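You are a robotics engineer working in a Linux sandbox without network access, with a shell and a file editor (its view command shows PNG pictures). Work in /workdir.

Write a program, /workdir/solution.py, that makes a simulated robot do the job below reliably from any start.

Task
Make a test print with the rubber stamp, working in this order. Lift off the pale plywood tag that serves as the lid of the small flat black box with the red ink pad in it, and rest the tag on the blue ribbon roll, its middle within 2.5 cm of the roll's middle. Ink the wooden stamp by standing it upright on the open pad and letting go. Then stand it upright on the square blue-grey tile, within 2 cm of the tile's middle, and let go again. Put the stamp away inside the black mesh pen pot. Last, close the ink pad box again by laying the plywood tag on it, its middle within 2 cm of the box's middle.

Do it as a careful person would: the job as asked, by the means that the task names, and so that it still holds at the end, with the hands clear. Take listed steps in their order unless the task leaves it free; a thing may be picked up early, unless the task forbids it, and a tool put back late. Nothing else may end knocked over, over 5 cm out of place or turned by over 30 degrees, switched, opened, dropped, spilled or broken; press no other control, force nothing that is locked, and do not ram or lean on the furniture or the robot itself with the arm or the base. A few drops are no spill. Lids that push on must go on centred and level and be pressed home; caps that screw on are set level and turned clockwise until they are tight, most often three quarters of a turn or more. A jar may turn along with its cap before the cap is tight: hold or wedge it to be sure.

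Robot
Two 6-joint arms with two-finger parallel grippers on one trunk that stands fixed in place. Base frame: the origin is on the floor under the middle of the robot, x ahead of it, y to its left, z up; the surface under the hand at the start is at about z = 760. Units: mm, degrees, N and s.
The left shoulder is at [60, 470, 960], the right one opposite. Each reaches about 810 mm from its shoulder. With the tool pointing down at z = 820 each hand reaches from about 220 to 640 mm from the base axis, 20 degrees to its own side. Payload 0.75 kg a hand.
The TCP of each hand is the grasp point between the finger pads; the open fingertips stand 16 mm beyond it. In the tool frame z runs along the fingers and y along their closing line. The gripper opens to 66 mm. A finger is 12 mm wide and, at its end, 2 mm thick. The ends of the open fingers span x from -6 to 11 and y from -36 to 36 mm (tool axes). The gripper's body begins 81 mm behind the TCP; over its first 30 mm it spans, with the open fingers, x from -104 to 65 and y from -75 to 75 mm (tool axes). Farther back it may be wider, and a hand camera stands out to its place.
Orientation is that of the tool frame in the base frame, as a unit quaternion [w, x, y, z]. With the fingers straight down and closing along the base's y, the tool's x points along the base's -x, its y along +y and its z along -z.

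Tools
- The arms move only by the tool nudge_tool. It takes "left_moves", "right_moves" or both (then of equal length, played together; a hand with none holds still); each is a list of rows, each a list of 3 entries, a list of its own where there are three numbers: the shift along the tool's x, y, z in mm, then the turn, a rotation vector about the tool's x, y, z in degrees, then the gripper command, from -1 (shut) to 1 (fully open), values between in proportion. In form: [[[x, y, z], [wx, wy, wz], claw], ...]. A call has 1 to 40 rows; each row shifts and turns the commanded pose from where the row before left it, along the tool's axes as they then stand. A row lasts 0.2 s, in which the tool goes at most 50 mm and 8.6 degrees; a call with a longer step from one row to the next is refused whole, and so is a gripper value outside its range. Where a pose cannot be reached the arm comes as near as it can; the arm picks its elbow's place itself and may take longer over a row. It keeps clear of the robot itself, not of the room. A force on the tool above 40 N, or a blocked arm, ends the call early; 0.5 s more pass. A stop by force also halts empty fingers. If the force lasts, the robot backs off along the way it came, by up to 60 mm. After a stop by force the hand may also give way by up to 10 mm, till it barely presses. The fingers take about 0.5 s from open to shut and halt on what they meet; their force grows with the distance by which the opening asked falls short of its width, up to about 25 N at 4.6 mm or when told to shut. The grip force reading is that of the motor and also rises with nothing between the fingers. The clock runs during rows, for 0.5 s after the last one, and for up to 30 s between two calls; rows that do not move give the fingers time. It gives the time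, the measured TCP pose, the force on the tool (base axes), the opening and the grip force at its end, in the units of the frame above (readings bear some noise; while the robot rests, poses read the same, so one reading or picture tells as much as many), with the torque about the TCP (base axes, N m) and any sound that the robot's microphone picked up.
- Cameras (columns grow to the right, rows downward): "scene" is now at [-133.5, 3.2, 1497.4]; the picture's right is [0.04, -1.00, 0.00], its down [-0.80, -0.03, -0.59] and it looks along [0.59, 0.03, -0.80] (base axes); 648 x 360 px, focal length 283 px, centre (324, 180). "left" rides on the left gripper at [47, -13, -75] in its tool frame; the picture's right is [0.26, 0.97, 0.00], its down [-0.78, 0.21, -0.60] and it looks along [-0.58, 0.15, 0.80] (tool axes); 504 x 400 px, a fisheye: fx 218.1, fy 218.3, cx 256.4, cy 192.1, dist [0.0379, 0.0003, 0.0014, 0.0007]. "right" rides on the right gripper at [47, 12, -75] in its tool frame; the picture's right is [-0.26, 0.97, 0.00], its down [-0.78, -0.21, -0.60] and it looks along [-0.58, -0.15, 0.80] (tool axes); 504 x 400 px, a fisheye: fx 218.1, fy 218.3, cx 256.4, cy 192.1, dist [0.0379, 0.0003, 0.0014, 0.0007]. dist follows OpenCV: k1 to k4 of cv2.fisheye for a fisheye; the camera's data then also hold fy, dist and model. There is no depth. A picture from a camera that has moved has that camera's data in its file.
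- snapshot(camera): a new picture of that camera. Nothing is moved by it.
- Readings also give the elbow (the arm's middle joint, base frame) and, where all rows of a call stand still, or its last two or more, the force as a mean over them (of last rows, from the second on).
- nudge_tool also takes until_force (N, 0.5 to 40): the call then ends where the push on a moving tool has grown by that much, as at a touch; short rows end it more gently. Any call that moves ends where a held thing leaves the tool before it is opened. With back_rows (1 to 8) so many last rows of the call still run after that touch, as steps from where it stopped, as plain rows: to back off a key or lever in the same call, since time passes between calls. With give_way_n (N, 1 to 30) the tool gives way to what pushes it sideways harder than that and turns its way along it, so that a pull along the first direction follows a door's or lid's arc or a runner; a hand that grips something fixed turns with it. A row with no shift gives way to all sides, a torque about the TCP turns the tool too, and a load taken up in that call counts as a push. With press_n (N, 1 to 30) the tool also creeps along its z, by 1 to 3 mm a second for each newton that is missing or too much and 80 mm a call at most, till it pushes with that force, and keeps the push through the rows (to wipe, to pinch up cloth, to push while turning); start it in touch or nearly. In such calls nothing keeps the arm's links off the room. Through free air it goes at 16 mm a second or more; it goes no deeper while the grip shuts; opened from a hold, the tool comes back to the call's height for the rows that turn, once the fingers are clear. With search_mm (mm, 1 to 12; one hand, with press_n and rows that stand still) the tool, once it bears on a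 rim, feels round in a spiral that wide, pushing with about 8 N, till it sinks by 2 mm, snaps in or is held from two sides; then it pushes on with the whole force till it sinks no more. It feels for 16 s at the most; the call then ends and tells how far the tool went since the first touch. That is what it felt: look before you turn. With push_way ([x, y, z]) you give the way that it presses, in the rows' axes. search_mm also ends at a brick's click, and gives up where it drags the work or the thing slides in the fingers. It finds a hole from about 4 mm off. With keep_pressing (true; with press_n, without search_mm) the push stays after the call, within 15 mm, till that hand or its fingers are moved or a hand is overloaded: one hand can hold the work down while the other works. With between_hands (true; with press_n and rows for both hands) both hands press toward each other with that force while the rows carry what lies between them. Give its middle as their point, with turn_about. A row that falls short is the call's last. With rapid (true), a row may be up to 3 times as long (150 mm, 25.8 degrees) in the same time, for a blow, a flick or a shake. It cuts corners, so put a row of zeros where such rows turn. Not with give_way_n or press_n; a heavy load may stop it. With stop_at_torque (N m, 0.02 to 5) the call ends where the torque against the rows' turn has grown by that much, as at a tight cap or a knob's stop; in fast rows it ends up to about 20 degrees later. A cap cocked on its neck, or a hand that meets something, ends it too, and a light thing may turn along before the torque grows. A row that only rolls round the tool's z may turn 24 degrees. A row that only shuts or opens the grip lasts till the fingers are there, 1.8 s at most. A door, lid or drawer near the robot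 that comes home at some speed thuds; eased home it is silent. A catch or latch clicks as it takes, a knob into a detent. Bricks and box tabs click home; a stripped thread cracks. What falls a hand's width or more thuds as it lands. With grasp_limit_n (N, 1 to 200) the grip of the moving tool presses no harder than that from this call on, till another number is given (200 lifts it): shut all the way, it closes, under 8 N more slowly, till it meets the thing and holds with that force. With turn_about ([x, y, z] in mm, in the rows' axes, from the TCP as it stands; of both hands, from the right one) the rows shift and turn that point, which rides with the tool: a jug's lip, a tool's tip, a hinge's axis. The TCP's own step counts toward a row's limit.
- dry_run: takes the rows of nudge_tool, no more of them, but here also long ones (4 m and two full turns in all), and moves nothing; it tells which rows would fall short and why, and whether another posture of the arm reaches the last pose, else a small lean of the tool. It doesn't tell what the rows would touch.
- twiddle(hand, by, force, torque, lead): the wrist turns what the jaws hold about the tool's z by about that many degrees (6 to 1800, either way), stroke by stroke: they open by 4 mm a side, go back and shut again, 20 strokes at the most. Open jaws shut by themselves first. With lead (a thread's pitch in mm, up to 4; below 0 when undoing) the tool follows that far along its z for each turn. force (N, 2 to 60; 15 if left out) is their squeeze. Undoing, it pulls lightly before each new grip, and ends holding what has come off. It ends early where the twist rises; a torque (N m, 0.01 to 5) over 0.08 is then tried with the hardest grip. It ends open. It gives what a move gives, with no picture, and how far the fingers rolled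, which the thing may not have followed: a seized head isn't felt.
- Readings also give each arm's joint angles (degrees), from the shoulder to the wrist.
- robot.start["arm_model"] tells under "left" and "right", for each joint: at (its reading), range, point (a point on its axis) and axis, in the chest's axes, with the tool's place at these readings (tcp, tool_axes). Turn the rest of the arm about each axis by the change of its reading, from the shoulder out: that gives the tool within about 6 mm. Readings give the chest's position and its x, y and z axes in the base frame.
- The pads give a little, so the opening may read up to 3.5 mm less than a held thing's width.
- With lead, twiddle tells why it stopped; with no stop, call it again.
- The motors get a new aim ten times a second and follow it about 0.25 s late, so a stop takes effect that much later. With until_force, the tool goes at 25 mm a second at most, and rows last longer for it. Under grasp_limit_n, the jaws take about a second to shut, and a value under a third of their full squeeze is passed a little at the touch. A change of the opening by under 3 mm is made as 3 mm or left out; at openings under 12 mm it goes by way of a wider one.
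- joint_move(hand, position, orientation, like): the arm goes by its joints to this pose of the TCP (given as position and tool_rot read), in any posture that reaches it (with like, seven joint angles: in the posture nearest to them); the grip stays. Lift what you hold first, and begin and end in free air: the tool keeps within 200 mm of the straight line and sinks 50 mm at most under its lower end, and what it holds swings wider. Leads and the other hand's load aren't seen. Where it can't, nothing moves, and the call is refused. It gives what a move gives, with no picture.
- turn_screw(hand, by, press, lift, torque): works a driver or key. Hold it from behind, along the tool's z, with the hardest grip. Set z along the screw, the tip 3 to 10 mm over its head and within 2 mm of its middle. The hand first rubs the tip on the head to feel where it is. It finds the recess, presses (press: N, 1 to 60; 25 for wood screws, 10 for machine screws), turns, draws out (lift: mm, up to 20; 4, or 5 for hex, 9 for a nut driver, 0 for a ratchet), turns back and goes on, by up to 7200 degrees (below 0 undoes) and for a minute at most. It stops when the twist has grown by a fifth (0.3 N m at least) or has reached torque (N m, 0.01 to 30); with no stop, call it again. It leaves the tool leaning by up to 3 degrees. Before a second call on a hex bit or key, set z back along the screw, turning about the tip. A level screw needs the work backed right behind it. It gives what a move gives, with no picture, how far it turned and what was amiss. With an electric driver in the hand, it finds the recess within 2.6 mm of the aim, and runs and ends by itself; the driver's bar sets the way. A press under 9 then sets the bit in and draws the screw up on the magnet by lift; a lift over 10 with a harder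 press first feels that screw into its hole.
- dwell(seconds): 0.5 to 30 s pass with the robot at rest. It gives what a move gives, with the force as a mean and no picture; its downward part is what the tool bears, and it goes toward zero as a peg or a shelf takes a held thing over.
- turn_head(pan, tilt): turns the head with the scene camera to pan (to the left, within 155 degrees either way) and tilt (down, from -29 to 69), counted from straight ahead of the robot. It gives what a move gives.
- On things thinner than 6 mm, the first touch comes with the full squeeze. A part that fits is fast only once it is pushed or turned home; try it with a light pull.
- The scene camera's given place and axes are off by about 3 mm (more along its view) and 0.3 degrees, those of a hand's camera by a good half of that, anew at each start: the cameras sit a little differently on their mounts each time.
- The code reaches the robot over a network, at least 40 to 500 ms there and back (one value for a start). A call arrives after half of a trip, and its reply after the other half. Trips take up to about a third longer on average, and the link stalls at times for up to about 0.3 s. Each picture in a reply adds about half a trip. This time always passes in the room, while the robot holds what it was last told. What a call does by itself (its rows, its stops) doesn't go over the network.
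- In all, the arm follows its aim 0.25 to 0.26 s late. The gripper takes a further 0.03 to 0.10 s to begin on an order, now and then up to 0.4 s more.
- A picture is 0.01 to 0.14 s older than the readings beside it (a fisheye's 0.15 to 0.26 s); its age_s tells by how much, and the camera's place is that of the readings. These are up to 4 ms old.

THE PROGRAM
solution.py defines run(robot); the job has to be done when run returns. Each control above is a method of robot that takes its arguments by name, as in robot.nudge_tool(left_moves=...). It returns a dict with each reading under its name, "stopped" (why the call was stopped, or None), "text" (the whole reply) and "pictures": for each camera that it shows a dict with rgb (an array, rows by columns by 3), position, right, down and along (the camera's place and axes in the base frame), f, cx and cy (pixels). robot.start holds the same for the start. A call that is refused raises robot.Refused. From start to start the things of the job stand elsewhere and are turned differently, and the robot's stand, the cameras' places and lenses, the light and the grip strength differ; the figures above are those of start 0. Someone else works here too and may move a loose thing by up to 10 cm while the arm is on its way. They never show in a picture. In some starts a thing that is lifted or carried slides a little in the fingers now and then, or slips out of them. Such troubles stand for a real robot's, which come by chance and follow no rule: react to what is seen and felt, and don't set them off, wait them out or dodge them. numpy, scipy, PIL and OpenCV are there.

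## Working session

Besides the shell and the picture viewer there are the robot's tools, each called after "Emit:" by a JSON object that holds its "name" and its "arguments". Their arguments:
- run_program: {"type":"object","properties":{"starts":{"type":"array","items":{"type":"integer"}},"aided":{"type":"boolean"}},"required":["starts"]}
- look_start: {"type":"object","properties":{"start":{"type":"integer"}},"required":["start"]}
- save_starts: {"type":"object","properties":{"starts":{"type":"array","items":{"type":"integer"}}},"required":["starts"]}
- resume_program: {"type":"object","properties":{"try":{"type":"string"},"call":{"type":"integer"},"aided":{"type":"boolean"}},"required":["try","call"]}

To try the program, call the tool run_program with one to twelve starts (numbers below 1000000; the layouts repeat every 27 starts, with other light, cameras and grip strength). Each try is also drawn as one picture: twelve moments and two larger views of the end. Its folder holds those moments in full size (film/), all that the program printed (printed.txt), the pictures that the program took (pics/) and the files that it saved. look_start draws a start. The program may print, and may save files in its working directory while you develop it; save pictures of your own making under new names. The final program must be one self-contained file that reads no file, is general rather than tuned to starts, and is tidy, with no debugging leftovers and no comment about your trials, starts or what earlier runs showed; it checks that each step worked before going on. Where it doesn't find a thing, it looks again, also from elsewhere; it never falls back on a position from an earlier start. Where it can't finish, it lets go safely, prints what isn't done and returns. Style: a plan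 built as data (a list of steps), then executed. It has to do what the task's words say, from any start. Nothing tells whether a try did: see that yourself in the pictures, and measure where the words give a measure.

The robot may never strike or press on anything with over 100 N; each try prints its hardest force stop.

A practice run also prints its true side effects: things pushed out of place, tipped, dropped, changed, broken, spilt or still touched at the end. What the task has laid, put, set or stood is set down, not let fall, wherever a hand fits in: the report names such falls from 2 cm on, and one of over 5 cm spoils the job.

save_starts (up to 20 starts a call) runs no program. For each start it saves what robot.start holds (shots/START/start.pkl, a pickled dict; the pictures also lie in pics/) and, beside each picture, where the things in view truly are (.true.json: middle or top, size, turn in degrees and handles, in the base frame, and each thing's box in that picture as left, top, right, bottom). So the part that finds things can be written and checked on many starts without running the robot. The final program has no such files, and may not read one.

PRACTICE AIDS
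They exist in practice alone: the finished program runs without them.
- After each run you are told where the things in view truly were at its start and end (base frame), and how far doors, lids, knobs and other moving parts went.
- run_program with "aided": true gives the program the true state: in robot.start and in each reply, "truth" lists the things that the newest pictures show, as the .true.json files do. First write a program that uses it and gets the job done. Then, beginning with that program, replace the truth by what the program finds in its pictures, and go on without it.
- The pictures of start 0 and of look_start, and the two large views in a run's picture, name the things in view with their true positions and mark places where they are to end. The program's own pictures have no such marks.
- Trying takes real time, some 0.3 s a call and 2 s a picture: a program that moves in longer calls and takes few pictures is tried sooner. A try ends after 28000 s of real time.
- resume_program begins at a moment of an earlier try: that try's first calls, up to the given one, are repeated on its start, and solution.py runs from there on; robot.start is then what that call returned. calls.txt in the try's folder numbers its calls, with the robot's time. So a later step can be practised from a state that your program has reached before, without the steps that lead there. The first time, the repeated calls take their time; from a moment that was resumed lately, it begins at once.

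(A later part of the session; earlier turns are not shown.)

```bash
cd /workdir && cat src/c_vision.py
```

```text
# -------------------------------------------------------------------- vision

def ramp(values, low, high):
    return np.clip((values - low) / (high - low), 0, 1).astype(np.float32)


class View:
    """A picture, its camera, and how strongly each pixel shows each colour."""

    def __init__(self, shot):
        self.rgb = np.asarray(shot["rgb"], np.float32)
        self.focal = np.array([shot["f"], shot.get("fy", shot["f"])])
        self.centre = np.array([shot["cx"], shot["cy"]])
        self.close = shot.get("model") == "fisheye"    # taken from a hand
        self.lens = np.asarray(shot["dist"]) if self.close else None
        self.reach = 340 if self.close else np.inf     # how far off it tells where a thing is
        axes = np.column_stack([shot["right"], shot["down"], shot["along"]])
        self.pose = shift(shot["position"])
        self.pose[:3, :3] = Rotation.from_matrix(axes).as_matrix()
        self.screens = []    # (solid, pose in the camera's frame) of what rides in front of it
        self.colours = self._colours()

    def _colours(self):
        """Colours are judged against the table's, which takes out light and colour cast."""
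        spots = table_grid(10).reshape(-1, 3)
        table = self.sample(self.rgb, self.project(spots[self.shows(spots)])[None])[0]
        table = table[table.mean(1) > 0.6 * np.percentile(table.mean(1), 85)]
        white, rgb = np.median(table, axis=0) + 5, self.rgb + 5
        exposed = np.minimum(white * (rgb / white).max(2, keepdims=True), 260)
        red, green, blue = np.moveaxis(np.log(rgb / exposed), 2, 0)
        warm, leafy = red - blue, green - (red + blue) / 2
        bright = rgb.mean(2) / white.mean()
        woody = ramp(leafy, -0.06, 0) * ramp(leafy - 0.2 * warm, 0.11, 0.06)
        return {
            "pale wood": ramp(green - blue, 0.035, 0.11) * woody * ramp(bright, 0.5, 0.85),
            "wood": ramp(warm, 0.08, 0.36) * woody * ramp(bright, 0.15, 0.3),
            "blue-grey": (ramp(green - red, 0.03, 0.1) * ramp(leafy, 0.2, 0.12)
                          * ramp(warm, -0.5, -0.3) * ramp(bright, 0.3, 0.5)),
            "blue": ramp(-warm, 0.2, 0.9),
            "red": ramp(red - green, 0.2, 0.6),
            "dark": ((ramp(bright, 0.8, 0.5) + 0.7 * ramp(bright, 0.5, 0.25))
                     * ramp(np.abs(warm), 0.6, 0.35)),
        }

    def seen_from(self, pose):
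        view = copy.copy(self)
        view.pose = pose
        return view

    @property
    def eye(self):
        return self.pose[:3, 3]

    def project(self, points):
        seen = (points - self.eye) @ self.pose[:3, :3]
        radius = size(seen[..., :2]) + 1e-9
        angle = np.arctan2(radius, seen[..., 2])
        if self.close:
            spread = angle * np.polyval([*self.lens[::-1], 1], angle ** 2)
        else:
            spread = np.tan(np.minimum(angle, 1.5))
        return seen[..., :2] * (spread / radius)[..., None] * self.focal + self.centre

    def shows(self, points, border=5):
        pixels = self.project(points)
        inside = ((pixels > border) & (pixels < np.array(self.rgb.shape[1::-1]) - border)).all(-1)
        if self.close:
            inside &= size(pixels - self.centre) < 0.47 * self.rgb.shape[1] - border
        return inside

    @staticmethod
    def sample(image, pixels):
        pixels = pixels.astype(np.float32)
        return cv2.remap(image, pixels[..., 0], pixels[..., 1], cv2.INTER_LINEAR)

    def edges(self, colour, points, tangents, search):
        """Where the colour ends near each outline point: pixel, outward normal, found."""
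        pixels = self.project(points)
        along = unit(self.project(points + 0.2 * tangents) - pixels)
        normals = np.column_stack([along[:, 1], -along[:, 0]])

        def across(image, offsets):
            return self.sample(image, pixels[:, None] + offsets[..., None] * normals[:, None])

        offsets = np.arange(-search - 2, search + 2.1, 0.5)
        profile = across(self.colours[colour], offsets[None])
        profile = (profile[:, :-2] + profile[:, 1:-1] + profile[:, 2:]) / 3
        drop, offsets = profile[:, :-6] - profile[:, 6:], offsets[4:-4]
        best = np.argmax(drop * np.exp(-(offsets / (1.5 * search + 1)) ** 2), axis=1)
        offset = offsets[best]
        for _ in range(3):
            shades = across(self.rgb, offset[:, None] + np.arange(-3, 3.1, 0.5))
            outside = shades[:, -3:].mean(1)
            contrast = shades[:, :3].mean(1) - outside
            cover = ((shades[:, 3:-3].mean(1) - outside) * contrast).sum(1)
            offset = offset + np.clip(3.5 * (cover / (size(contrast) ** 2 + 1) - 0.5), -0.6, 0.6)
        found = drop[np.arange(len(best)), best] > 0.3
        return pixels + offset[:, None] * normals, normals, found


def table_grid(step, height=0.0):
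    xs, ys = (np.arange(low, high, step) for low, high in WORK_AREA.T)
    return np.dstack(np.meshgrid(xs, ys, [TABLE_Z + height], indexing="ij"))


@dataclass(eq=False)
class Body:
    """A thing (or, without one, the hand with its camera) whose pose is to be fitted."""
    thing: Thing
    pose: np.ndarray
    doubt: tuple           # how far off the given pose may be, as a twist
    visible: int = 0       # outline points that nothing hides
    matched: int = 0       # those of them that lie on an edge of the right colour

    @property
    def match(self):
        return self.matched / max(self.visible, 1)

    @property
    def found(self):
        return self.matched >= 8 and self.match >= 0.5


FIXED = (1e-3,) * 6
RESTING = (3, 3, 0.1, 0.05, 0.05, 4)
LOOSE = (10, 10, 10, 15, 15, 15)


def hidden(eye, points, screens, margin):
    """Which points lie behind one of the screens, given as (solid, pose)."""
    result = np.zeros(len(points), bool)
    reach = 1 - 5 / size(points - eye)
    for solid, pose in screens:
        back = inverse(pose)
        result |= solid.blocks(apply(back, eye), apply(back, points), margin, reach)
    return result


def visible_marks(view, thing, pose, screens, margin=1.5):
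    """For each mark of the thing: its colour and the outline points in plain view."""
    spacing = max(1.5, 1.4 * size(pose[:3, 3] - view.eye) / view.focal[0])
    screens = [*screens, *((solid, view.pose @ at) for solid, at in view.screens)]
    for colour, parts in thing.marks:
        points, tangents = outline([apply(pose, part) for part in parts], view.eye, spacing)
        clear = view.shows(points) & ~hidden(view.eye, points, screens, margin)
        if clear.any():
            yield colour, points[clear], tangents[clear]


def screens_of(poses, but=None):
    """The solids that hide what lies behind them; the pot's mesh doesn't."""
    return [(solid, pose) for thing, pose in poses.items() if thing not in (but, POT)
            for solid in thing.solids]


def fit(view, bodies, carrier=None, screens=(), searches=None):
    """Move the bodies, and the carrier of the camera, till outlines lie on picture edges."""
    searches = searches or ((16, 11, 8, 5, 3, 2, 2) if view.close else (4, 2, 2, 1.5))
    carrier = carrier or Body(None, np.eye(4), FIXED)
    everything = [carrier, *bodies]
    given = [body.pose for body in everything]
    mount = inverse(carrier.pose) @ view.pose
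    stiffness = 1 / np.hstack([body.doubt for body in everything]) ** 2
    for search in searches:
        view = view.seen_from(carrier.pose @ mount)
        sightings = []
        for index, body in enumerate(bodies, 1):
            body.visible = body.matched = 0
            others = screens_of({b.thing: b.pose for b in bodies}, but=body.thing)
            for colour, points, tangents in visible_marks(view, body.thing, body.pose,
                                                          [*screens, *others]):
                pixels, normals, found = view.edges(colour, points, tangents, search)
                body.visible += len(points)
                sightings.append((index, apply(inverse(body.pose), points[found]),
                                  pixels[found], normals[found]))
        for last in (False, False, True):
            view = view.seen_from(carrier.pose @ mount)
            normal = np.diag(stiffness)
            pull = -stiffness * np.hstack([twist_between(pose, body.pose)
                                           for pose, body in zip(given, everything)])
            for index, local, pixels, normals in sightings:
                body = everything[index]
                points = apply(body.pose, local)
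                miss, *moved = [((view.project(points + 0.1 * axis) - pixels) * normals).sum(1)
                                for axis in (0 * X, X, Y, Z)]
                slope = (np.column_stack(moved) - miss[:, None]) / 0.1
                rows = np.zeros((len(miss), len(stiffness)))
                for slot, sign in ((0, -1), (index, 1)):
                    lever = np.radians(points - everything[slot].pose[:3, 3])
                    rows[:, 6 * slot:6 * slot + 6] = sign * np.c_[slope, np.cross(lever, slope)]
                weighted = rows.T / (1 + (miss / (0.3 * search)) ** 2)
                normal += weighted @ rows
                pull -= weighted @ miss
                body.matched += int(last * (np.abs(miss) < 1.2).sum())
            for body, step in zip(everything, np.linalg.solve(normal, pull).reshape(-1, 6)):
                body.pose = twisted(body.pose, step)


def candidates(view, thing, others):
    """Poses in which the thing might rest, the likeliest first, each with its score."""
    cell, reach, half = 2.0, 16, 75
    grid = table_grid(cell)
    pixels, shown = view.project(grid), view.shows(grid) & (size(grid - view.eye) < view.reach)

    def footprint(parts, origin, shape):
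        mask = np.zeros(shape, np.uint8)
        for part in parts:
            rays = part - view.eye
            ground = view.eye + rays * ((TABLE_Z - view.eye[2]) / np.minimum(rays[:, 2:], -1))
            corners = np.clip((ground - origin)[:, 1::-1] / cell, -2000, 2000) * 16
            cv2.fillConvexPoly(mask, cv2.convexHull(corners.astype(np.int32)), 1, shift=4)
        return mask

    if thing is STAMP and TAG in others:
        tag = footprint([apply(others[TAG], TAG.solids[0].corners)], grid[0, 0], shown.shape)
        shown &= cv2.dilate(tag, np.ones((3, 3))) == 0
    maps = {colour: np.minimum(view.sample(view.colours[colour], pixels), shown)
            for colour, _ in thing.marks}
    main = maps[thing.marks[0][0]]
    blobs = cv2.GaussianBlur(main, (0, 0), 7) - cv2.GaussianBlur(main, (0, 0), 20)
    peaks = np.argwhere((blobs == cv2.dilate(blobs, np.ones((21, 21)))) & (blobs > 0.08))
    peaks = sorted(peaks, key=lambda peak: -blobs[tuple(peak)])[:4 + 40 // len(thing.rests)]
    maps = {colour: np.pad(image, half + reach) for colour, image in maps.items()}
    band = cv2.getStructuringElement(cv2.MORPH_ELLIPSE, (9, 9))
    found = []
    for row, column in peaks:
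        spot, span = grid[row, column], 2 * (half + reach) + 1
        level = support_level(thing, spot, others)
        for rest in thing.rests:
            middle = apply(rest, Z * (thing is not POT) * thing.height / 2)
            seen = spot + (view.eye - spot) * (level + middle[2]) / (view.eye[2] - TABLE_Z)
            pose = shift(seen - middle) @ rest
            score = 0
            for colour, parts in thing.marks:
                mask = footprint([apply(pose, part) for part in parts], spot - half * cell,
                                 (2 * half + 1,) * 2)
                inner, outer = mask - cv2.erode(mask, band), cv2.dilate(mask, band) - mask
                kernel = inner / (inner.sum() + 1.0) - outer / (outer.sum() + 1.0)
                window = maps[colour][row:row + span, column:column + span]
                score += cv2.matchTemplate(window, kernel.astype(np.float32), cv2.TM_CCORR)
            best = np.array(np.unravel_index(np.argmax(score), score.shape))
            found.append((score.max() / len(thing.marks), shift((best - reach) * cell, 0) @ pose))
    return sorted(found, key=lambda item: -item[0])


def support_level(thing, spot, others):
    """Height over the table of whatever the thing would rest on at this spot."""
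    if thing is TAG and BOX not in others:
        return BOX.height
    if thing not in (TAG, STAMP):
        return 0.0
    under = [other.height for other, pose in others.items() if other in SUPPORTS
             and other.distance(apply(inverse(pose), np.r_[spot[:2], TABLE_Z + 3])) < 0]
    return max(under, default=0.0)




def find(view, thing, others, known=None):
    """The pose of the thing in this picture, or None. It is most likely where it was known to be."""
    guesses = [pose for score, pose in candidates(view, thing, others)[:4] if score > 0.3]
    if thing is BOX and TAG in others:
        guesses.append(BOX.settled(others[TAG], 0))
    options = [(pose, -0.2 * (lean_of(pose) > 30 and not view.close)) for pose in guesses]
    if known is not None:
        options.append((known, 0.2))
    slack = (3, 1, 1) if view.close else FIXED[:3]    # a hand camera's own pose is less sure
    doubts = [(10, 10, *slack, 10)] + [LOOSE] * (view.close and thing in (TAG, STAMP))
    found = []
    for (guess, credit), doubt in itertools.product(options, doubts):
        body = Body(thing, guess, doubt)
        fit(view, [body], screens=screens_of(others))
        if not body.found or (view.close and body.matched < 40):
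            continue
        change = twist_between(guess, body.pose)
        if doubt is LOOSE:
            credit -= 0.15
        elif guess is known and not view.close and size(change) < 18:
            change *= 0    # the scene camera can't tell it any better
        else:
            change[2:5] = 0
        found.append((body.match + credit, twisted(guess, change)))
    return max(found, key=lambda item: item[0])[1] if found else None
```

```bash
cd /workdir && cat src/d_arm.py src/e_bench.py
```

```text
# ---------------------------------------------------------------------- arms

DOWN = np.diag([-1.0, 1.0, -1.0, 1.0])    # fingers down, hand camera on the near side
FULL_GAP = 66.0
WRIST_STOP = 123       # the wrist bends no farther
SHOULDER_LEAD = 1.3    # a rising shoulder sticks till its aim is this far ahead


class Arm:
    """One arm: its kinematics, its readings, and how they differ from the truth."""

    def __init__(self, robot, name, side):
        self.robot, self.name = robot, name
        model = robot.start["arm_model"][name]
        shoulder, elbow, wrist = np.array(model["point"])[[1, 3, 5]]
        self.shoulder = shoulder + robot.start["chest position"]
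        self.upper, self.fore, self.hand = size(np.diff([shoulder, elbow, wrist, model["tcp"]],
                                                        axis=0))
        self.note(robot.start)
        self.aim = self.sent = self.read    # the pose aimed at, without and with that lead
        self.opening = FULL_GAP
        self.parking = shift(300, 400 * side, 1000) @ DOWN
        self.picture = View(robot.start["pictures"][name])    # the latest one
        self.mount = inverse(self.read) @ self.picture.pose
        self.error = np.zeros(6)    # twist from the read pose to the true one
        self.sighted = False        # whether that twist has been measured yet
        self.load = None            # the thing in the fingers
        self.grasp = None           # the tool's pose in the frame of the load
        self.barred = []            # tool poses that have proved unworkable

    def note(self, reply):
        self.read = shift(reply[f"{self.name}_position"])
        self.read[:3, :3] = Rotation.from_quat(
            np.roll(reply[f"{self.name}_tool_rot"], -1)).as_matrix()
        self.gap = reply[f"{self.name}_finger_gap"]

    @property
    def pose(self):
        return twisted(self.read, self.error)

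    def as_read(self, pose):
        return twisted(pose, -self.error)

    def joints(self, poses):
        """Waist, shoulder, elbow and wrist angles that come nearest to these poses."""
        offset = poses[..., :3, 3] - self.hand * poses[..., :3, 2] - self.shoulder
        waist = np.arctan2(offset[..., 1], offset[..., 0])
        cosine = ((size(offset) ** 2 - self.upper ** 2 - self.fore ** 2)
                  / (2 * self.upper * self.fore))
        elbow = np.arccos(np.clip(cosine, -1, 0.985))
        shoulder = (np.arctan2(size(offset[..., :2]), offset[..., 2])
                    - np.arctan2(self.fore * np.sin(elbow), self.upper + self.fore * np.cos(elbow)))
        forearm = Rotation.from_euler("ZY", np.stack([waist, shoulder + elbow], -1)).as_matrix()
        hand = np.swapaxes(forearm, -1, -2) @ poses[..., :3, :3]
        wrist = [np.arctan2(hand[..., 1, 2], hand[..., 0, 2]),
                 np.arccos(np.clip(hand[..., 2, 2], np.cos(np.radians(WRIST_STOP)), 1)),
                 np.arctan2(hand[..., 2, 1], -hand[..., 2, 0])]
        return np.degrees(np.stack([waist, shoulder, elbow, *wrist], -1))

    def pose_at(self, joints):
        waist, shoulder, elbow, roll, pitch, spin = joints
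        return (shift(self.shoulder) @ turn(Z, waist) @ turn(Y, shoulder) @ shift(self.upper * Z)
                @ turn(Y, elbow) @ shift(self.fore * Z) @ turn(Z, roll) @ turn(Y, pitch)
                @ turn(Z, spin) @ shift(self.hand * Z))

    def strain(self, poses):
        """How awkward the arm is in these poses; infinite where it can't work."""
        _, shoulder, elbow, roll, pitch, spin = np.moveaxis(self.joints(poses), -1, 0)
        cost = (np.maximum(45 - elbow, 0) ** 2 / 120 + np.maximum(35 - pitch, 0) ** 2 / 150
                + np.maximum(np.abs(spin) - 60, 0) / 50)
        works = ((elbow > 20) & (elbow < 150) & (shoulder < 79) & (np.abs(roll) < 110)
                 & (pitch > 12) & (pitch < 118) & (np.abs(spin) < 160))
        return np.where(works, cost, np.inf)

    def line(self, start, end, pace=20.0):
        """Poses from start to end, turning the way the joints do, gently at both ends."""
        first, last = self.joints(start), self.joints(end)
        count = int(max(size(end[:3, 3] - start[:3, 3]) / pace,
                        size(twist_between(start, end)[3:]) / 4,
                        np.abs(last - first).max() / 4.5)) + 1
        poses = []
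        for part in np.arange(1, count + 1) / count:
            part -= 0.6 * np.sin(2 * np.pi * part) / (2 * np.pi)
            pose = self.pose_at(first + part * (last - first))
            pose[:3, 3] = start[:3, 3] + part * (end[:3, 3] - start[:3, 3])
            poses.append(self.pose_at(self.joints(pose)))
        return poses

    def rows(self, poses, openings):
        """The argument of a call that sends the arm through these poses, one row each."""
        steps = [twist_between(np.eye(4), inverse(before) @ after)
                 for before, after in zip([self.sent, *poses], poses)]
        return {f"{self.name}_moves": [
            [step[:3].tolist(), step[3:].tolist(), 2 * opening / FULL_GAP - 1]
            for step, opening in zip(steps, openings)]}

    def reaches(self, poses):
        """Whether the robot itself finds that the arm can go through these poses."""
        reply = self.robot.dry_run(**self.rows(poses, itertools.repeat(self.opening)))
        return "fall short" not in reply["text"]

    def gets_to(self, pose):
        """The same for coming down to a true pose, with the aim a little below it."""
        pose = self.as_read(pose)
        return self.reaches([*self.line(self.aim, raised(pose, 50))[::-5][::-1], raised(pose, -8)])

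    def bar(self, pose, reason):
        """Keep plans away from this pose; gives the setback to raise."""
        self.barred.append(pose)
        return Setback(reason)

    def play(self, poses, leads=0.0, openings=None):
        """Send the aim through these poses, each with its lead of the shoulder and its opening."""
        sent = [self.pose_at(self.joints(pose) - (0, lead, 0, 0, 0, 0))
                for pose, lead in zip(poses, np.broadcast_to(leads, len(poses)))]
        openings = openings or [self.opening] * len(poses)
        for first in range(0, len(poses), 40):
            part = slice(first, first + 40)
            try:
                reply = self.robot.nudge_tool(**self.rows(sent[part], openings[part]))
            except self.robot.Refused as refusal:
                raise Setback(f"the {self.name} arm refused to move: {refusal}") from refusal
            self.note(reply)
            self.aim, self.sent, self.opening = poses[part][-1], sent[part][-1], openings[part][-1]
            halted = reply["stopped"] or ("out of reach" in reply["text"] and "out of reach")
            if halted:
                self.aim = self.sent = self.read
            if self.load and self.gap < KNOB_WIDTH / 3:
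                lost, self.load = self.load, None
                raise Slip(lost)
            if halted:
                raise Setback(f"the {self.name} arm was stopped: {halted}")

    def follow(self, waypoints, pace=20.0):
        """Go through true poses, to within the joints' friction."""
        stops = [self.aim]
        for pose in map(self.as_read, waypoints):
            if size(twist_between(stops[-1], pose)) > 0.5:
                stops.append(pose)
        poses = [pose for start, end in zip(stops, stops[1:])
                 for pose in self.line(start, end, pace)]
        if poses:
            rising = np.diff(self.joints(np.array([self.aim, *poses]))[:, 1]) < 0
            self.play(poses + poses[-1:], SHOULDER_LEAD * np.r_[rising, rising[-1]])

    def rise(self, height):
        self.follow([twisted(raised(self.aim, height), self.error)], pace=10.0)

    def lower(self, target, within=0.9, beyond=0.0):
        """Come down to a true pose, or till the tool bears on something; gives the height left.

        The joints stick, so the aim only ever goes down, by what is still missing.
        """
        stuck = 0.0
        for _ in range(20):
            miss = (target - self.pose)[:3, 3]
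            height, lag = -miss[2], (self.read - self.aim)[2, 3]
            bearing = (stuck > 4 and lag > 9) or (stuck > 2 and beyond > 0 and height < 3)
            if bearing or height + beyond < within:
                break
            if height > 9:
                drop = min(height - (5 if height < 18 else 11), 25) + max(-lag, 0)
            else:
                drop = np.clip(height + beyond, 1.5, 2.7) + max(-lag, 0)
            aim, before = self.as_read(target), self.read[2, 3]
            aim[:3, 3] = self.aim[:3, 3] + np.r_[miss[:2] * np.clip(height / 15, 0, 0.9), -drop]
            poses = self.line(self.aim, aim, pace=8.0)
            if not self.reaches(poses):
                raise self.bar(target, f"the {self.name} arm can't get any lower")
            self.play(poses + poses[-1:])
            stuck = stuck + drop if before - self.read[2, 3] < 0.3 * drop else 0.0
        return (self.pose - target)[2, 3]

    def grip(self, opening):
        """Work the jaws in a few steps, with the downward push eased."""
        steps = int(np.clip(abs(opening - self.gap) / 8, 1, 4))
        openings = np.clip(np.linspace(self.gap, opening, steps + 1)[1:], 0, FULL_GAP).tolist()
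        self.play([self.aim] * (steps + 2), SHOULDER_LEAD / 2, openings + [opening] * 2)

    def view(self, tool, with_load=True):
        """The latest picture as if taken at this tool pose, with what the hand puts in its way."""
        screens = [(solid, np.eye(4)) for solid in finger_solids(round(self.gap))]
        if self.load and with_load:
            screens += [(solid, inverse(self.grasp)) for solid in self.load.solids]
        view = self.picture.seen_from(tool @ self.mount)
        view.screens = [(solid, inverse(self.mount) @ pose) for solid, pose in screens]
        return view

    def snap(self):
        """Take a picture, and measure in it how the load sits in the fingers."""
        self.picture = View(self.robot.snapshot(camera=self.name)["pictures"][self.name])
        if self.load:
            self.check_load()
        return self.view(self.pose)

    def check_load(self):
        """The load is sought as it was taken, and then as if it had slid or swung."""
        view, bodies = self.view(np.eye(4), with_load=False), []
        pivot = shift(FINGERTIPS - 6 * Z)
        for slide, swing in [*itertools.product((0, -9, 9), (0, -20, 20)),
                             *((0, swing) for swing in range(40, 321, 14))]:
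            slip = shift(slide * X) @ pivot @ turn(Y, swing) @ inverse(pivot)
            bodies.append(Body(self.load, slip @ inverse(self.grasp), (3, 1, 3, 2, 5, 3)))
            fit(view, bodies[-1:])
            if bodies[0].match > 0.7:
                break
        body = max(bodies, key=lambda body: body.matched * (body.match + 0.2 * (body is bodies[0])))
        if body.match > 0.4:
            self.grasp = inverse(body.pose)

    def calibrate(self):
        """Find the camera's place on the hand, from the outline of the fingertips."""
        ends = Thing("fingers", 0, [], [("dark", [end]) for end in fingers(FINGER_END, self.gap)], [])
        body = Body(ends, np.eye(4), (1.5, 1.5, 1.5, 0.01, 0.01, 0.01))
        self.snap()
        fit(self.picture.seen_from(self.mount), [body], searches=(10, 6, 4, 3, 2, 2))
        if body.match > 0.4:
            self.mount = inverse(body.pose) @ self.mount
# ------------------------------------------------------- keeping track of things

class Bench:
    """The table as the robot knows it, and the ways to get to know it."""

    def __init__(self, robot):
        self.robot = robot
        self.arms = [Arm(robot, "left", 1), Arm(robot, "right", -1)]
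        self.poses = {}        # where each thing that is not held was last seen
        self.seen = set()      # the things found since a hand last went to work
        self.fallen = set()    # the things that slipped, and have not been set down since
        self.head = None
        self.scene = View(robot.start["pictures"]["scene"])    # the latest one

    def others(self, *things):
        return {other: pose for other, pose in self.poses.items() if other not in things}

    def holder(self, thing):
        return next((arm for arm in self.arms if arm.load is thing), None)

    def forget(self, thing):
        del self.poses[thing]
        self.seen.discard(thing)

    def unbar(self):
        for arm in self.arms:
            arm.barred.clear()

    def snap(self, head):
        if head != self.head:
            self.robot.turn_head(pan=head[0], tilt=head[1])
            self.head = head
        self.scene = View(self.robot.snapshot(camera="scene")["pictures"]["scene"])
        return self.scene

    def note(self, view, things):
        """Take the poses of these things from the picture, as far as it shows them."""
        for thing in things:
            pose = find(view, thing, self.others(thing), self.poses.get(thing))
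            if pose is None and thing is STAMP and self.pot_shows_stamp(view):
                pose = raised(self.poses[POT], POT_FLOOR)
            if pose is not None:
                self.poses[thing] = pose
                self.seen.add(thing)

    def pot_shows_stamp(self, view):
        if view.close or POT not in self.seen:
            return False
        floor = apply(self.poses[POT], lathe((8, 10), (16, 10), (24, 10), (30, 10)))
        return (view.shows(floor).all()
                and view.sample(view.colours["wood"], view.project(floor)[None]).mean() > 0.2)

    def register(self, arm, focus, offset=(0, 0), loose=None):
        """Fit the hand and the things near it to its picture; gives a score and their bodies."""
        hand = Body(None, shift(*offset, 0) @ arm.pose,
                    (4, 4, 4, 0.7, 0.7, 0.7) if arm.sighted else (10, 10, 8, 2, 2, 2))
        view, bodies = arm.view(hand.pose), {}
        for thing, pose in self.poses.items():
            if thing is focus or size(pose[:3, 3] - view.eye) < view.reach:
                askew = thing is loose or size(thing.tilt(pose)) > 3
                bodies[thing] = Body(thing, pose, LOOSE if askew else RESTING)
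        fit(view, list(bodies.values()), hand)
        return sum(body.matched for body in bodies.values()) - 25 * bool(loose), hand, bodies

    def look(self, arm, focus):
        """Correct the poses of the hand and of the things near it by a hand picture."""
        view = arm.snap()
        tries = [self.register(arm, focus)]
        bodies = tries[0][2]
        if not arm.sighted or (focus and not bodies[focus].found):
            tries += [self.register(arm, focus, offset) for offset in rectangle(36, 36)]
        if focus is TAG and bodies[TAG].match < 0.85:
            tries.append(self.register(arm, focus, loose=TAG))
        _, hand, bodies = max(tries, key=lambda result: result[0])
        if focus and not bodies[focus].found:
            self.forget(focus)
            self.note(view, [focus])
            arm.error, arm.sighted = np.zeros(6), False
            raise Setback(f"the {focus.name} is not where it was")
        arm.error, arm.sighted = twist_between(arm.read, hand.pose), True
        self.poses.update({thing: body.pose for thing, body in bodies.items() if body.found})
        self.seen.update(thing for thing in bodies if thing is focus)
        moved = [thing for thing, body in bodies.items()
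                 if thing in (POT, STAMP) and body.visible > 50 and body.match < 0.3]
        self.note(arm.view(arm.pose), moved)

    def clearance(self, things, tool, gap, load=None):
        """The room between these things and the hand with its load, given as (thing, pose)."""
        poses = {thing: self.poses[thing] for thing in things
                 if size((self.poses[thing] - tool)[:2, 3]) < 230}
        if not poses:
            return np.inf
        skins = np.vstack([apply(pose, thing.skin) for thing, pose in poses.items()])
        local = apply(inverse(tool), skins)
        rooms = [solid.distance(local).min() for solid in finger_solids(round(gap)) + HOUSING]
        tips = apply(tool, np.vstack(fingers(FINGER_TIP[:1], gap)))
        rooms += [thing.distance(apply(inverse(pose), tips)).min() for thing, pose in poses.items()]
        if load:
            rooms.append(load[0].distance(apply(inverse(load[1]), skins)).min())
        return min(rooms)
```

```bash
cd /workdir && cat src/f_planning.py
```

```text
# ------------------------------------------------------------ choosing a move

def pinch(spot, yaw, pitch, depth):
    """The tool pose that closes on a spot lying so deep behind the fingertips."""
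    return shift(spot) @ turn(Z, yaw) @ DOWN @ turn(Y, pitch) @ shift(depth * Z - FINGERTIPS)


@dataclass
class Handling:
    """How a thing is taken."""
    width: float      # of the part that is gripped
    opening: float    # of the jaws on the way to it
    leeway: tuple     # how far off the tool may be along its x and y, and too low
    grasps: list      # (tool pose in the thing's frame, cost)


def knob_grasps(pitches, depth, dislike):
    """Grasps from all round, but for those in which the hand would meet the stamp's block."""
    grasps = [(pinch((0, 0, 50.5), yaw, pitch, depth), (min(abs(pitch), 90) / dislike) ** 2)
              for yaw in range(0, 360, 15) for pitch in pitches]
    block = STAMP.skin[STAMP.skin[:, 2] < 17]
    return [(grasp, cost) for grasp, cost in grasps
            if all(solid.distance(apply(inverse(grasp), block)).min() > 1
                   for solid in finger_solids(KNOB_WIDTH) + HOUSING)]


def edge_grasps():
    """The tag is best taken off its middle, where the fingertips pass beside the roll."""
    return [(pinch((along, 0, tips + 5 * abs(np.sin(np.radians(pitch)))), yaw, pitch, 0),
             along_cost + tips_cost + (pitch / 20) ** 2)
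            for along, along_cost in ((-23, 0), (23, 0), (-29, 5), (0, 5), (37, 5))
            for tips, tips_cost in ((-1.0, 0), (0.6, 4))
            for yaw in (0, 180) for pitch in range(-40, 41, 8)]


HANDLING = {
    TAG: Handling(TAG_WIDTH, 58, (6, 3.2, 1.7), edge_grasps()),
    STAMP: Handling(KNOB_WIDTH, 42, (3.2, 5.5, 5), knob_grasps(range(-150, 151, 10), 10, 25)),
}
# For the pot the knob is held near the fingertips, so that the stamp reaches far down.
POT_GRASPS = knob_grasps(range(-18, 19, 6), 7, 8)
POT_LEAN = 20    # the most that the fingers may lean in the pot
STAND_CLEAR_X = 265    # nearer than this, a low gripper body comes close to the robot's stand
THROAT = np.array([0.5, 0, -18.5])    # the fingers fit into the pot up to this point of the tool


@dataclass
class Move:
    """One hand takes a thing and puts it down."""
    arm: Arm
    thing: Thing
    grasp: np.ndarray    # the tool's pose in the thing's frame
    onto: Thing          # None for the bare table
    berth: np.ndarray    # the thing's pose in the frame of that support, or in the base frame
    tools: tuple         # the tool's poses where it takes and where it leaves the thing
    cost: float


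def berths(thing, onto):
    """The poses, in the frame of its support, in which the thing may be put, with their cost."""
    if onto is POT:
        return [(raised(pose, POT_FLOOR + 15), 0) for pose in yaws(360, 30)]
    top = shift(0, 0, onto.height)
    if onto is not BOX:
        return [(top @ pose, 0) for pose in yaws(360, 15)]
    if thing is TAG:
        return [(top, 0), (top @ turn(Z, 180), 3)]
    return [(top @ pose, 5 * pose[1, 0] ** 2) for pose in yaws(360, 15)]


def table_berths(thing, spot, now):
    """The same for a spot on the table, given the thing's present pose.

    A stamp that lies on its side may be stood on an edge, from which it tips upright,
    or failing that be laid down with its knob toward the robot.
    """
    ways = [(pose, 0) for pose in yaws(360, 30)]
    if thing is STAMP and lean_of(now) > 45:
        ways += [(pose, 5) for tip in (12 * X, -12 * X, 26 * Y, -26 * Y)
                 for pose in yaws(360, 30, turn(tip))]
        lying = shift(-now[:3, 3]) @ STAMP.settled(now, 0)
        ways += [(pose, 60 + 30 * pose[0, 2]) for pose in yaws(360, 30, lying)]
    ways = [(shift(spot) @ pose, cost) for pose, cost in ways]
    return [(raised(pose, -lowest(thing.solids, pose)), cost) for pose, cost in ways]


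def free_spots(bench, thing, nearest):
    """Bare places from this x on, those that are nearest to both shoulders first."""
    spots = [np.array([x, y, TABLE_Z]) for x in range(nearest, 530, 25)
             for y in range(-250, 251, 25)]
    taken = [apply(pose, other.skin)[:, :2] for other, pose in bench.others(thing).items()]
    around = lathe((10, 0), (25, 0), (45, 0), sides=12)
    clutter = np.max([bench.scene.colours[name] for name in ("wood", "blue", "red", "dark")], axis=0)
    spots = [spot for spot in spots
             if all(size(points - spot[:2]).min() > 50 for points in taken)
             and View.sample(clutter, bench.scene.project(spot + around)[None]).mean() < 0.1]
    return sorted(spots, key=lambda spot: max(size(spot - arm.shoulder) for arm in bench.arms))


def effort(arm, thing, tools, rise, least_height):
    """How hard it is for the arm to work at these tool poses; infinite where it can't."""
    clear = ((lowest(finger_solids(HANDLING[thing].opening), tools) > least_height)
             & (lowest(HOUSING, tools) > 12) & (lean_of(tools) < 53))
    for barred in arm.barred:
        clear &= np.linalg.norm((tools - barred) * (40, 40, 40, 1), axis=(1, 2)) > 22
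    crowding = np.maximum(STAND_CLEAR_X - (tools @ shift(-90 * Z))[:, 0, 3], 0) ** 2 / 200
    strain = (arm.strain(tools) + arm.strain(raised(tools, rise))) / 2
    return np.where(clear, strain + crowding, np.inf)


def fits(bench, thing, pose, grasp, onto=False, room=3.0):
    """Whether the hand has room at the thing, and doesn't dig into what the thing rests on.

    With onto, the thing is yet to be put there and needs room itself.
    """
    tool, handling, others = pose @ grasp, HANDLING[thing], bench.others(thing)
    under = [other for other, at in others.items() if other in SUPPORTS
             and other.distance(apply(inverse(at) @ pose, thing.skin)).min() < 3]
    beside = [other for other in others if other not in under and other is not onto]
    load = None if onto is False else (thing, pose)
    return (bench.clearance(beside, tool, handling.opening, load) > room
            and all(bench.clearance(under, tool, gap) > room - 4.6
                    for gap in (handling.opening, handling.width)))


def arm_moves(bench, arm, thing, source, onto, places):
    """The moves that are within this arm's reach, the easiest first."""
    grasps = ([(arm.grasp, 0)] if source is None
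              else POT_GRASPS if onto is POT else HANDLING[thing].grasps)
    grasps, costs = map(np.array, zip(*grasps))
    starts = arm.pose[None] if source is None else source @ grasps
    if source is not None:
        costs = costs + effort(arm, thing, starts, 50, 0.3)
    usable = np.isfinite(costs) & ((onto is not POT) | (lean_of(grasps) < POT_LEAN))
    if not usable.any():
        return
    grasps, costs, starts = grasps[usable], costs[usable], starts[usable]
    goals, extras = map(np.array, zip(*places))
    frame = bench.poses[onto] if onto else np.eye(4)
    ends = (frame @ goals[:, None] @ grasps).reshape(-1, 4, 4)
    spins = arm.joints(ends)[:, 5].reshape(len(goals), -1) - arm.joints(starts)[:, 5]
    totals = (effort(arm, thing, ends, 105 if onto is POT else 50, -2).reshape(spins.shape)
              + costs + extras[:, None] + np.abs(spins) / 200)
    takes = functools.lru_cache(maxsize=None)(
        lambda column: source is None or fits(bench, thing, source, grasps[column]))
    order = np.argsort(totals, None)[:np.isfinite(totals).sum()]
    for row, column in zip(*np.unravel_index(order, totals.shape)):
        if takes(column):
            tools = starts[column], ends[row * len(grasps) + column]
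            yield Move(arm, thing, grasps[column], onto, goals[row], tools, totals[row, column])


def best_move(bench, thing, source, onto, places):
    """The easiest move from the source pose (None if the thing is held) to one of the places."""
    frame, found = bench.poses[onto] if onto else np.eye(4), []
    for arm in bench.arms if source is not None else [bench.holder(thing)]:
        moves = itertools.islice(arm_moves(bench, arm, thing, source, onto, places), 400)
        found += itertools.islice(
            (move for move in moves if fits(bench, thing, frame @ move.berth, move.grasp, onto)), 1)
    return min(found, key=lambda move: move.cost, default=None)


def table_moves(bench, thing):
    """Moves that put the thing on the bare table. A lying one needs room for a slanting hand."""
    arm = bench.holder(thing)
    now = arm.pose @ inverse(arm.grasp) if arm else bench.poses[thing]
    for spot in free_spots(bench, thing, 380 if lean_of(now) > 45 else 280)[:30]:
        move = best_move(bench, thing, None if arm else now, None, table_berths(thing, spot, now))
        if move:
            yield move


def plan_move(bench, thing, onto):
    """The next move toward the goal: straight there, or to the table for a fresh grasp."""
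    source, places = bench.poses.get(thing), berths(thing, onto)
    direct = best_move(bench, thing, source, onto, places)
    if direct:
        return direct
    relays = []
    for first in itertools.islice(table_moves(bench, thing), 10):
        rest = thing.settled(first.berth, 0)
        second = best_move(bench, thing, rest, onto, places)
        if not second and source is not None and lean_of(source) > 45:    # at least get it upright
            second = best_move(bench, thing, rest, None, table_berths(thing, rest[:3, 3], rest))
        if second:
            relays.append((first.cost + second.cost + 20 * (second.onto is None), first))
    return min(relays, key=lambda relay: relay[0])[1] if relays else None


def choose_move(bench, thing, onto):
    """Plan afresh till the robot confirms that the arm reaches both ends of the move."""
    for _ in range(15):
        move = plan_move(bench, thing, onto)
        if move is None:
            break
        beyond = [tool for tool in move.tools[bool(move.arm.load):] if not move.arm.gets_to(tool)]
        if not beyond:
            return move
        move.arm.barred += beyond
    return None
```

```bash
cd /workdir && cat src/g_moves.py
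```

```text
# -------------------------------------------------------------- making a move

LOW_ROAD, HIGH_ROAD = 48, POT.height + 22    # over flat clutter, and over anything


def underside(arm, tool):
    """The height over the table of the lowest point of the hand or its load."""
    height = lowest(finger_solids(round(arm.gap)) + HOUSING, tool)
    return min(height, lowest(arm.load.solids, tool @ inverse(arm.grasp))) if arm.load else height


def is_roomy(bench, arm, tool, road=LOW_ROAD):
    load = arm.load and (arm.load, tool @ inverse(arm.grasp))
    return underside(arm, tool) > road and bench.clearance(bench.poses, tool, arm.gap, load) > 27


def travel(bench, arm, end):
    """Go up as far as the way calls for, across, and down to the pose. Loads are kept low."""
    for other in bench.arms:
        if other is not arm and end is not arm.parking:
            park(bench, other)
    start = twisted(arm.aim, arm.error)
    road = np.clip(underside(arm, end) - 10, LOW_ROAD, HIGH_ROAD) if arm.load else HIGH_ROAD
    for height in np.arange(min(start[2, 3], end[2, 3]), 1080, 12):
        via = [raised(pose, max(height - pose[2, 3], 0)) for pose in (start, end)]
        if all(is_roomy(bench, arm, tool, road) for tool in [via[0], *arm.line(*via)]):
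            break
    arm.follow([*via, end])


def is_parked(arm):
    return size((arm.pose - arm.parking)[:3, 3]) < 50


def park(bench, arm):
    if not is_parked(arm):
        travel(bench, arm, arm.parking)


def vantage(bench, arm, focus, hover):
    """A pose near the hovering one from which the load hides little of the focus."""
    def worth(offset):
        tool = shift(offset) @ hover
        marks = visible_marks(arm.view(tool), focus, bench.poses[focus],
                              screens_of(bench.poses, but=focus), margin=6)
        seen = sum(len(points) for _, points, _ in marks)
        return (min(seen, 100) - 0.25 * size(offset) - 3 * arm.strain(tool)
                - 100 * (not is_roomy(bench, arm, raised(tool, 10))))

    return shift(max([np.zeros(3), *lathe((35, 0), (70, 0), sides=8)], key=worth)) @ hover


def pick(bench, move):
    """Close the fingers on the thing, steering by the hand camera, and lift it."""
    arm, thing, handling = move.arm, move.thing, HANDLING[move.thing]

    def target():
        return bench.poses[thing] @ move.grasp

    arm.opening = handling.opening
    travel(bench, arm, raised(target(), 30) @ shift(0, 0, -50))
    bench.look(arm, thing)
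    if not fits(bench, thing, bench.poses[thing], move.grasp, room=0):
        raise Setback(f"the hand has no room at the {thing.name}")
    for _ in range(4):
        if arm.lower(raised(target(), 20), within=14) > -10:
            bench.look(arm, thing)
        grazes_table = lowest(finger_solids(handling.opening), target()) < 2
        blocked = arm.lower(target(), beyond=2.5 * grazes_table) > 1
        bench.look(arm, thing)
        aside = np.abs((inverse(target()) @ arm.pose)[:2, 3])
        height = (arm.pose - target())[2, 3]
        placed = (aside < handling.leeway[:2]).all() and height > -handling.leeway[2]
        if placed and height < 1.7:
            break
        if blocked or not placed:
            arm.rise(55)
    else:
        raise arm.bar(target(), f"the fingers don't get to the {thing.name}")
    arm.grip(0)
    if not -6 < arm.gap - handling.width < 0.8:
        raise arm.bar(target(), f"the fingers missed the {thing.name}")
    arm.load, arm.grasp = thing, move.grasp
    bench.forget(thing)
    arm.rise(55)


def place(bench, move):
    """Set the held thing down, steering by the hand camera, and see where it has come to rest."""
    arm, thing, onto = move.arm, move.thing, move.onto

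    def target():
        tool = (bench.poses[onto] if onto else np.eye(4)) @ move.berth @ arm.grasp
        if onto is POT:
            return shift(apply(bench.poses[POT], POT.height * Z) - apply(tool, THROAT)) @ tool
        return tool

    def inspect():
        bench.look(arm, onto)
        if (size(twist_between(move.grasp, arm.grasp)[3:]) > 15
                or (onto is POT and lean_of(arm.grasp) > POT_LEAN + 3)):
            raise Setback(f"the {thing.name} has turned in the fingers")
        if not fits(bench, thing, target() @ inverse(arm.grasp), arm.grasp, onto, room=0):
            raise Setback(f"there is no room to put the {thing.name} down")

    entry = POT.height - move.berth[2, 3] if onto is POT else 0
    hover = raised(target(), entry + 50)
    travel(bench, arm, vantage(bench, arm, onto, hover) if onto else hover)
    inspect()
    arm.follow([raised(target(), entry + 50)])
    if thing is STAMP:
        arm.lower(raised(target(), entry + 15), within=14)
        inspect()
    if onto is POT:
        arm.lower(raised(target(), 20), within=14)
        bench.look(arm, onto)
        if arm.lower(target()) > 12:
            raise Setback("the stamp doesn't go down into the pot")
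    elif not -7 < arm.lower(target(), beyond=8 if thing is TAG else 2.5) < 9:
        raise Setback(f"the {thing.name} doesn't come to bear where it should")
    release(bench, arm, onto)
    bench.look(arm, thing)


def release(bench, arm, onto):
    """Open the fingers, no wider than there is room for, and draw them up."""
    thing, arm.load = arm.load, None
    level = POT_FLOOR if onto is POT else onto.height if onto else 0
    bench.poses[thing] = thing.settled(arm.pose @ inverse(arm.grasp), level)
    bench.fallen.discard(thing)
    arm.grip(HANDLING[thing].width + (4 if onto is POT else 7 if thing is TAG else 14))
    if onto is POT and arm.gap < arm.opening - 1.5:    # wedged, the fingers would lift the pot
        arm.grip(arm.gap - 3)
    arm.rise(75)


def withdraw(bench):
    """Set down whatever is still held, and take both hands away."""
    for arm in bench.arms:
        with contextlib.suppress(Setback):
            if arm.load:
                for move in itertools.islice(table_moves(bench, arm.load), 1):
                    place(bench, move)
        with contextlib.suppress(Setback):
            if arm.load:
                arm.lower(raised(arm.pose, -underside(arm, arm.pose)), beyond=2.5)
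                release(bench, arm, None)
        with contextlib.suppress(Setback):
            park(bench, arm)


# ------------------------------------------------------------- looking around

HEAD_POSES = [(0, 52), (0, 62), (-25, 54), (25, 54)]    # pan, tilt
LOOKOUTS = [(350, -250), (550, -250), (550, -20), (350, 0), (550, 200), (350, 250)]


def peer(bench, spot):
    """A picture of a spot on the table, taken by the nearer hand."""
    spot = np.r_[spot, TABLE_Z]
    arm = min(bench.arms, key=lambda arm: size(spot - arm.shoulder))
    bearing = np.degrees(np.arctan2(*(spot - arm.shoulder)[1::-1]))
    travel(bench, arm, shift(spot) @ turn(Z, bearing) @ shift(-120, 0, 190) @ DOWN)
    return arm.snap()


def outlooks(bench):
    """Pictures of the table: the usual one first, then from elsewhere."""
    for arm in bench.arms:
        if bench.fallen - bench.seen and not is_parked(arm):
            yield arm.snap()
        park(bench, arm)
    for head in HEAD_POSES:
        yield bench.snap(head)
    for spot in LOOKOUTS:
        yield peer(bench, spot)


def survey(bench, step):
    """Look at the table till what the step needs is found."""
    views = outlooks(bench)
    while step.missing(bench):
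        view = next(views, None)
        if view is None:
            names = " and the ".join(thing.name for thing in step.missing(bench))
            raise Setback(f"can't find the {names}")
        bench.note(view, [thing for thing in THINGS
                          if thing not in bench.seen and not bench.holder(thing)
                          and (thing in step.missing(bench) or not view.close)])


# -------------------------------------------------------------------- the job

@dataclass
class Step:
    text: str
    thing: Thing
    onto: Thing
    within: float            # how far from the middle of its support the thing may be seen
    lasting: bool = False    # whether it still has to hold at the end

    def holds(self, bench):
        if self.thing not in bench.seen or self.onto not in bench.poses:
            return False
        pose = inverse(bench.poses[self.onto]) @ bench.poses[self.thing]
        stands = lean_of(pose) < 10 and self.thing not in bench.fallen
        return size(pose[:2, 3]) < self.within and (stands or self.onto is POT)

    def missing(self, bench):
        """The things that have to be found before anything can be done about this step."""
        return [] if self.holds(bench) else [thing for thing in (self.thing, self.onto)
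                                             if thing not in bench.seen and not bench.holder(thing)]


PLAN = [
    Step("lift the tag off the box and rest it on the ribbon roll", TAG, ROLL, 17),
    Step("ink the stamp by standing it on the pad", STAMP, BOX, 14),
    Step("stand the stamp on the tile", STAMP, TILE, 14),
    Step("put the stamp into the pen pot", STAMP, POT, 30, lasting=True),
    Step("close the box with the tag", TAG, BOX, 13, lasting=True),
]
ROUNDS = 10    # moves and setbacks allowed for one step


def advance(bench, step):
    """Make one move toward the step's end."""
    bench.seen.clear()
    move = choose_move(bench, step.thing, step.onto)
    if move is None:
        bench.unbar()
        for thing in (step.thing, step.onto):
            if thing in bench.poses:
                bench.note(peer(bench, bench.poses[thing][:2, 3]), [thing])
        raise Setback(f"no hand can take the {step.thing.name} to the {step.onto.name}")
    if not move.arm.load:
        pick(bench, move)
    place(bench, move)


def carry_out(bench, step):
    """Work on the step till it is seen to hold. Tells whether it does."""
    bench.unbar()
    for rounds_left in range(ROUNDS, -1, -1):
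        try:
            for arm in bench.arms:
                if not arm.load and arm.opening < KNOB_WIDTH:    # after a miss or a slip
                    arm.grip(np.clip(arm.gap + 8, KNOB_WIDTH, FULL_GAP))
            survey(bench, step)
            if step.holds(bench):
                return True
            if rounds_left:
                advance(bench, step)
        except Setback as setback:
            print(f"Setback: {setback}")
            if isinstance(setback, Slip):
                bench.fallen.add(setback.thing)
    return False


def run(robot):
    bench, undone = Bench(robot), list(PLAN)
    try:
        for arm in bench.arms:
            with contextlib.suppress(Setback):
                arm.follow([arm.parking])
            arm.calibrate()
        while undone and carry_out(bench, undone[0]):
            print("Done:", undone.pop(0).text)
        if not undone:
            bench.seen.clear()
            undone = [step for step in PLAN if step.lasting and not carry_out(bench, step)]
    finally:
        withdraw(bench)
        for step in undone:
            print("Not done:", step.text)
```

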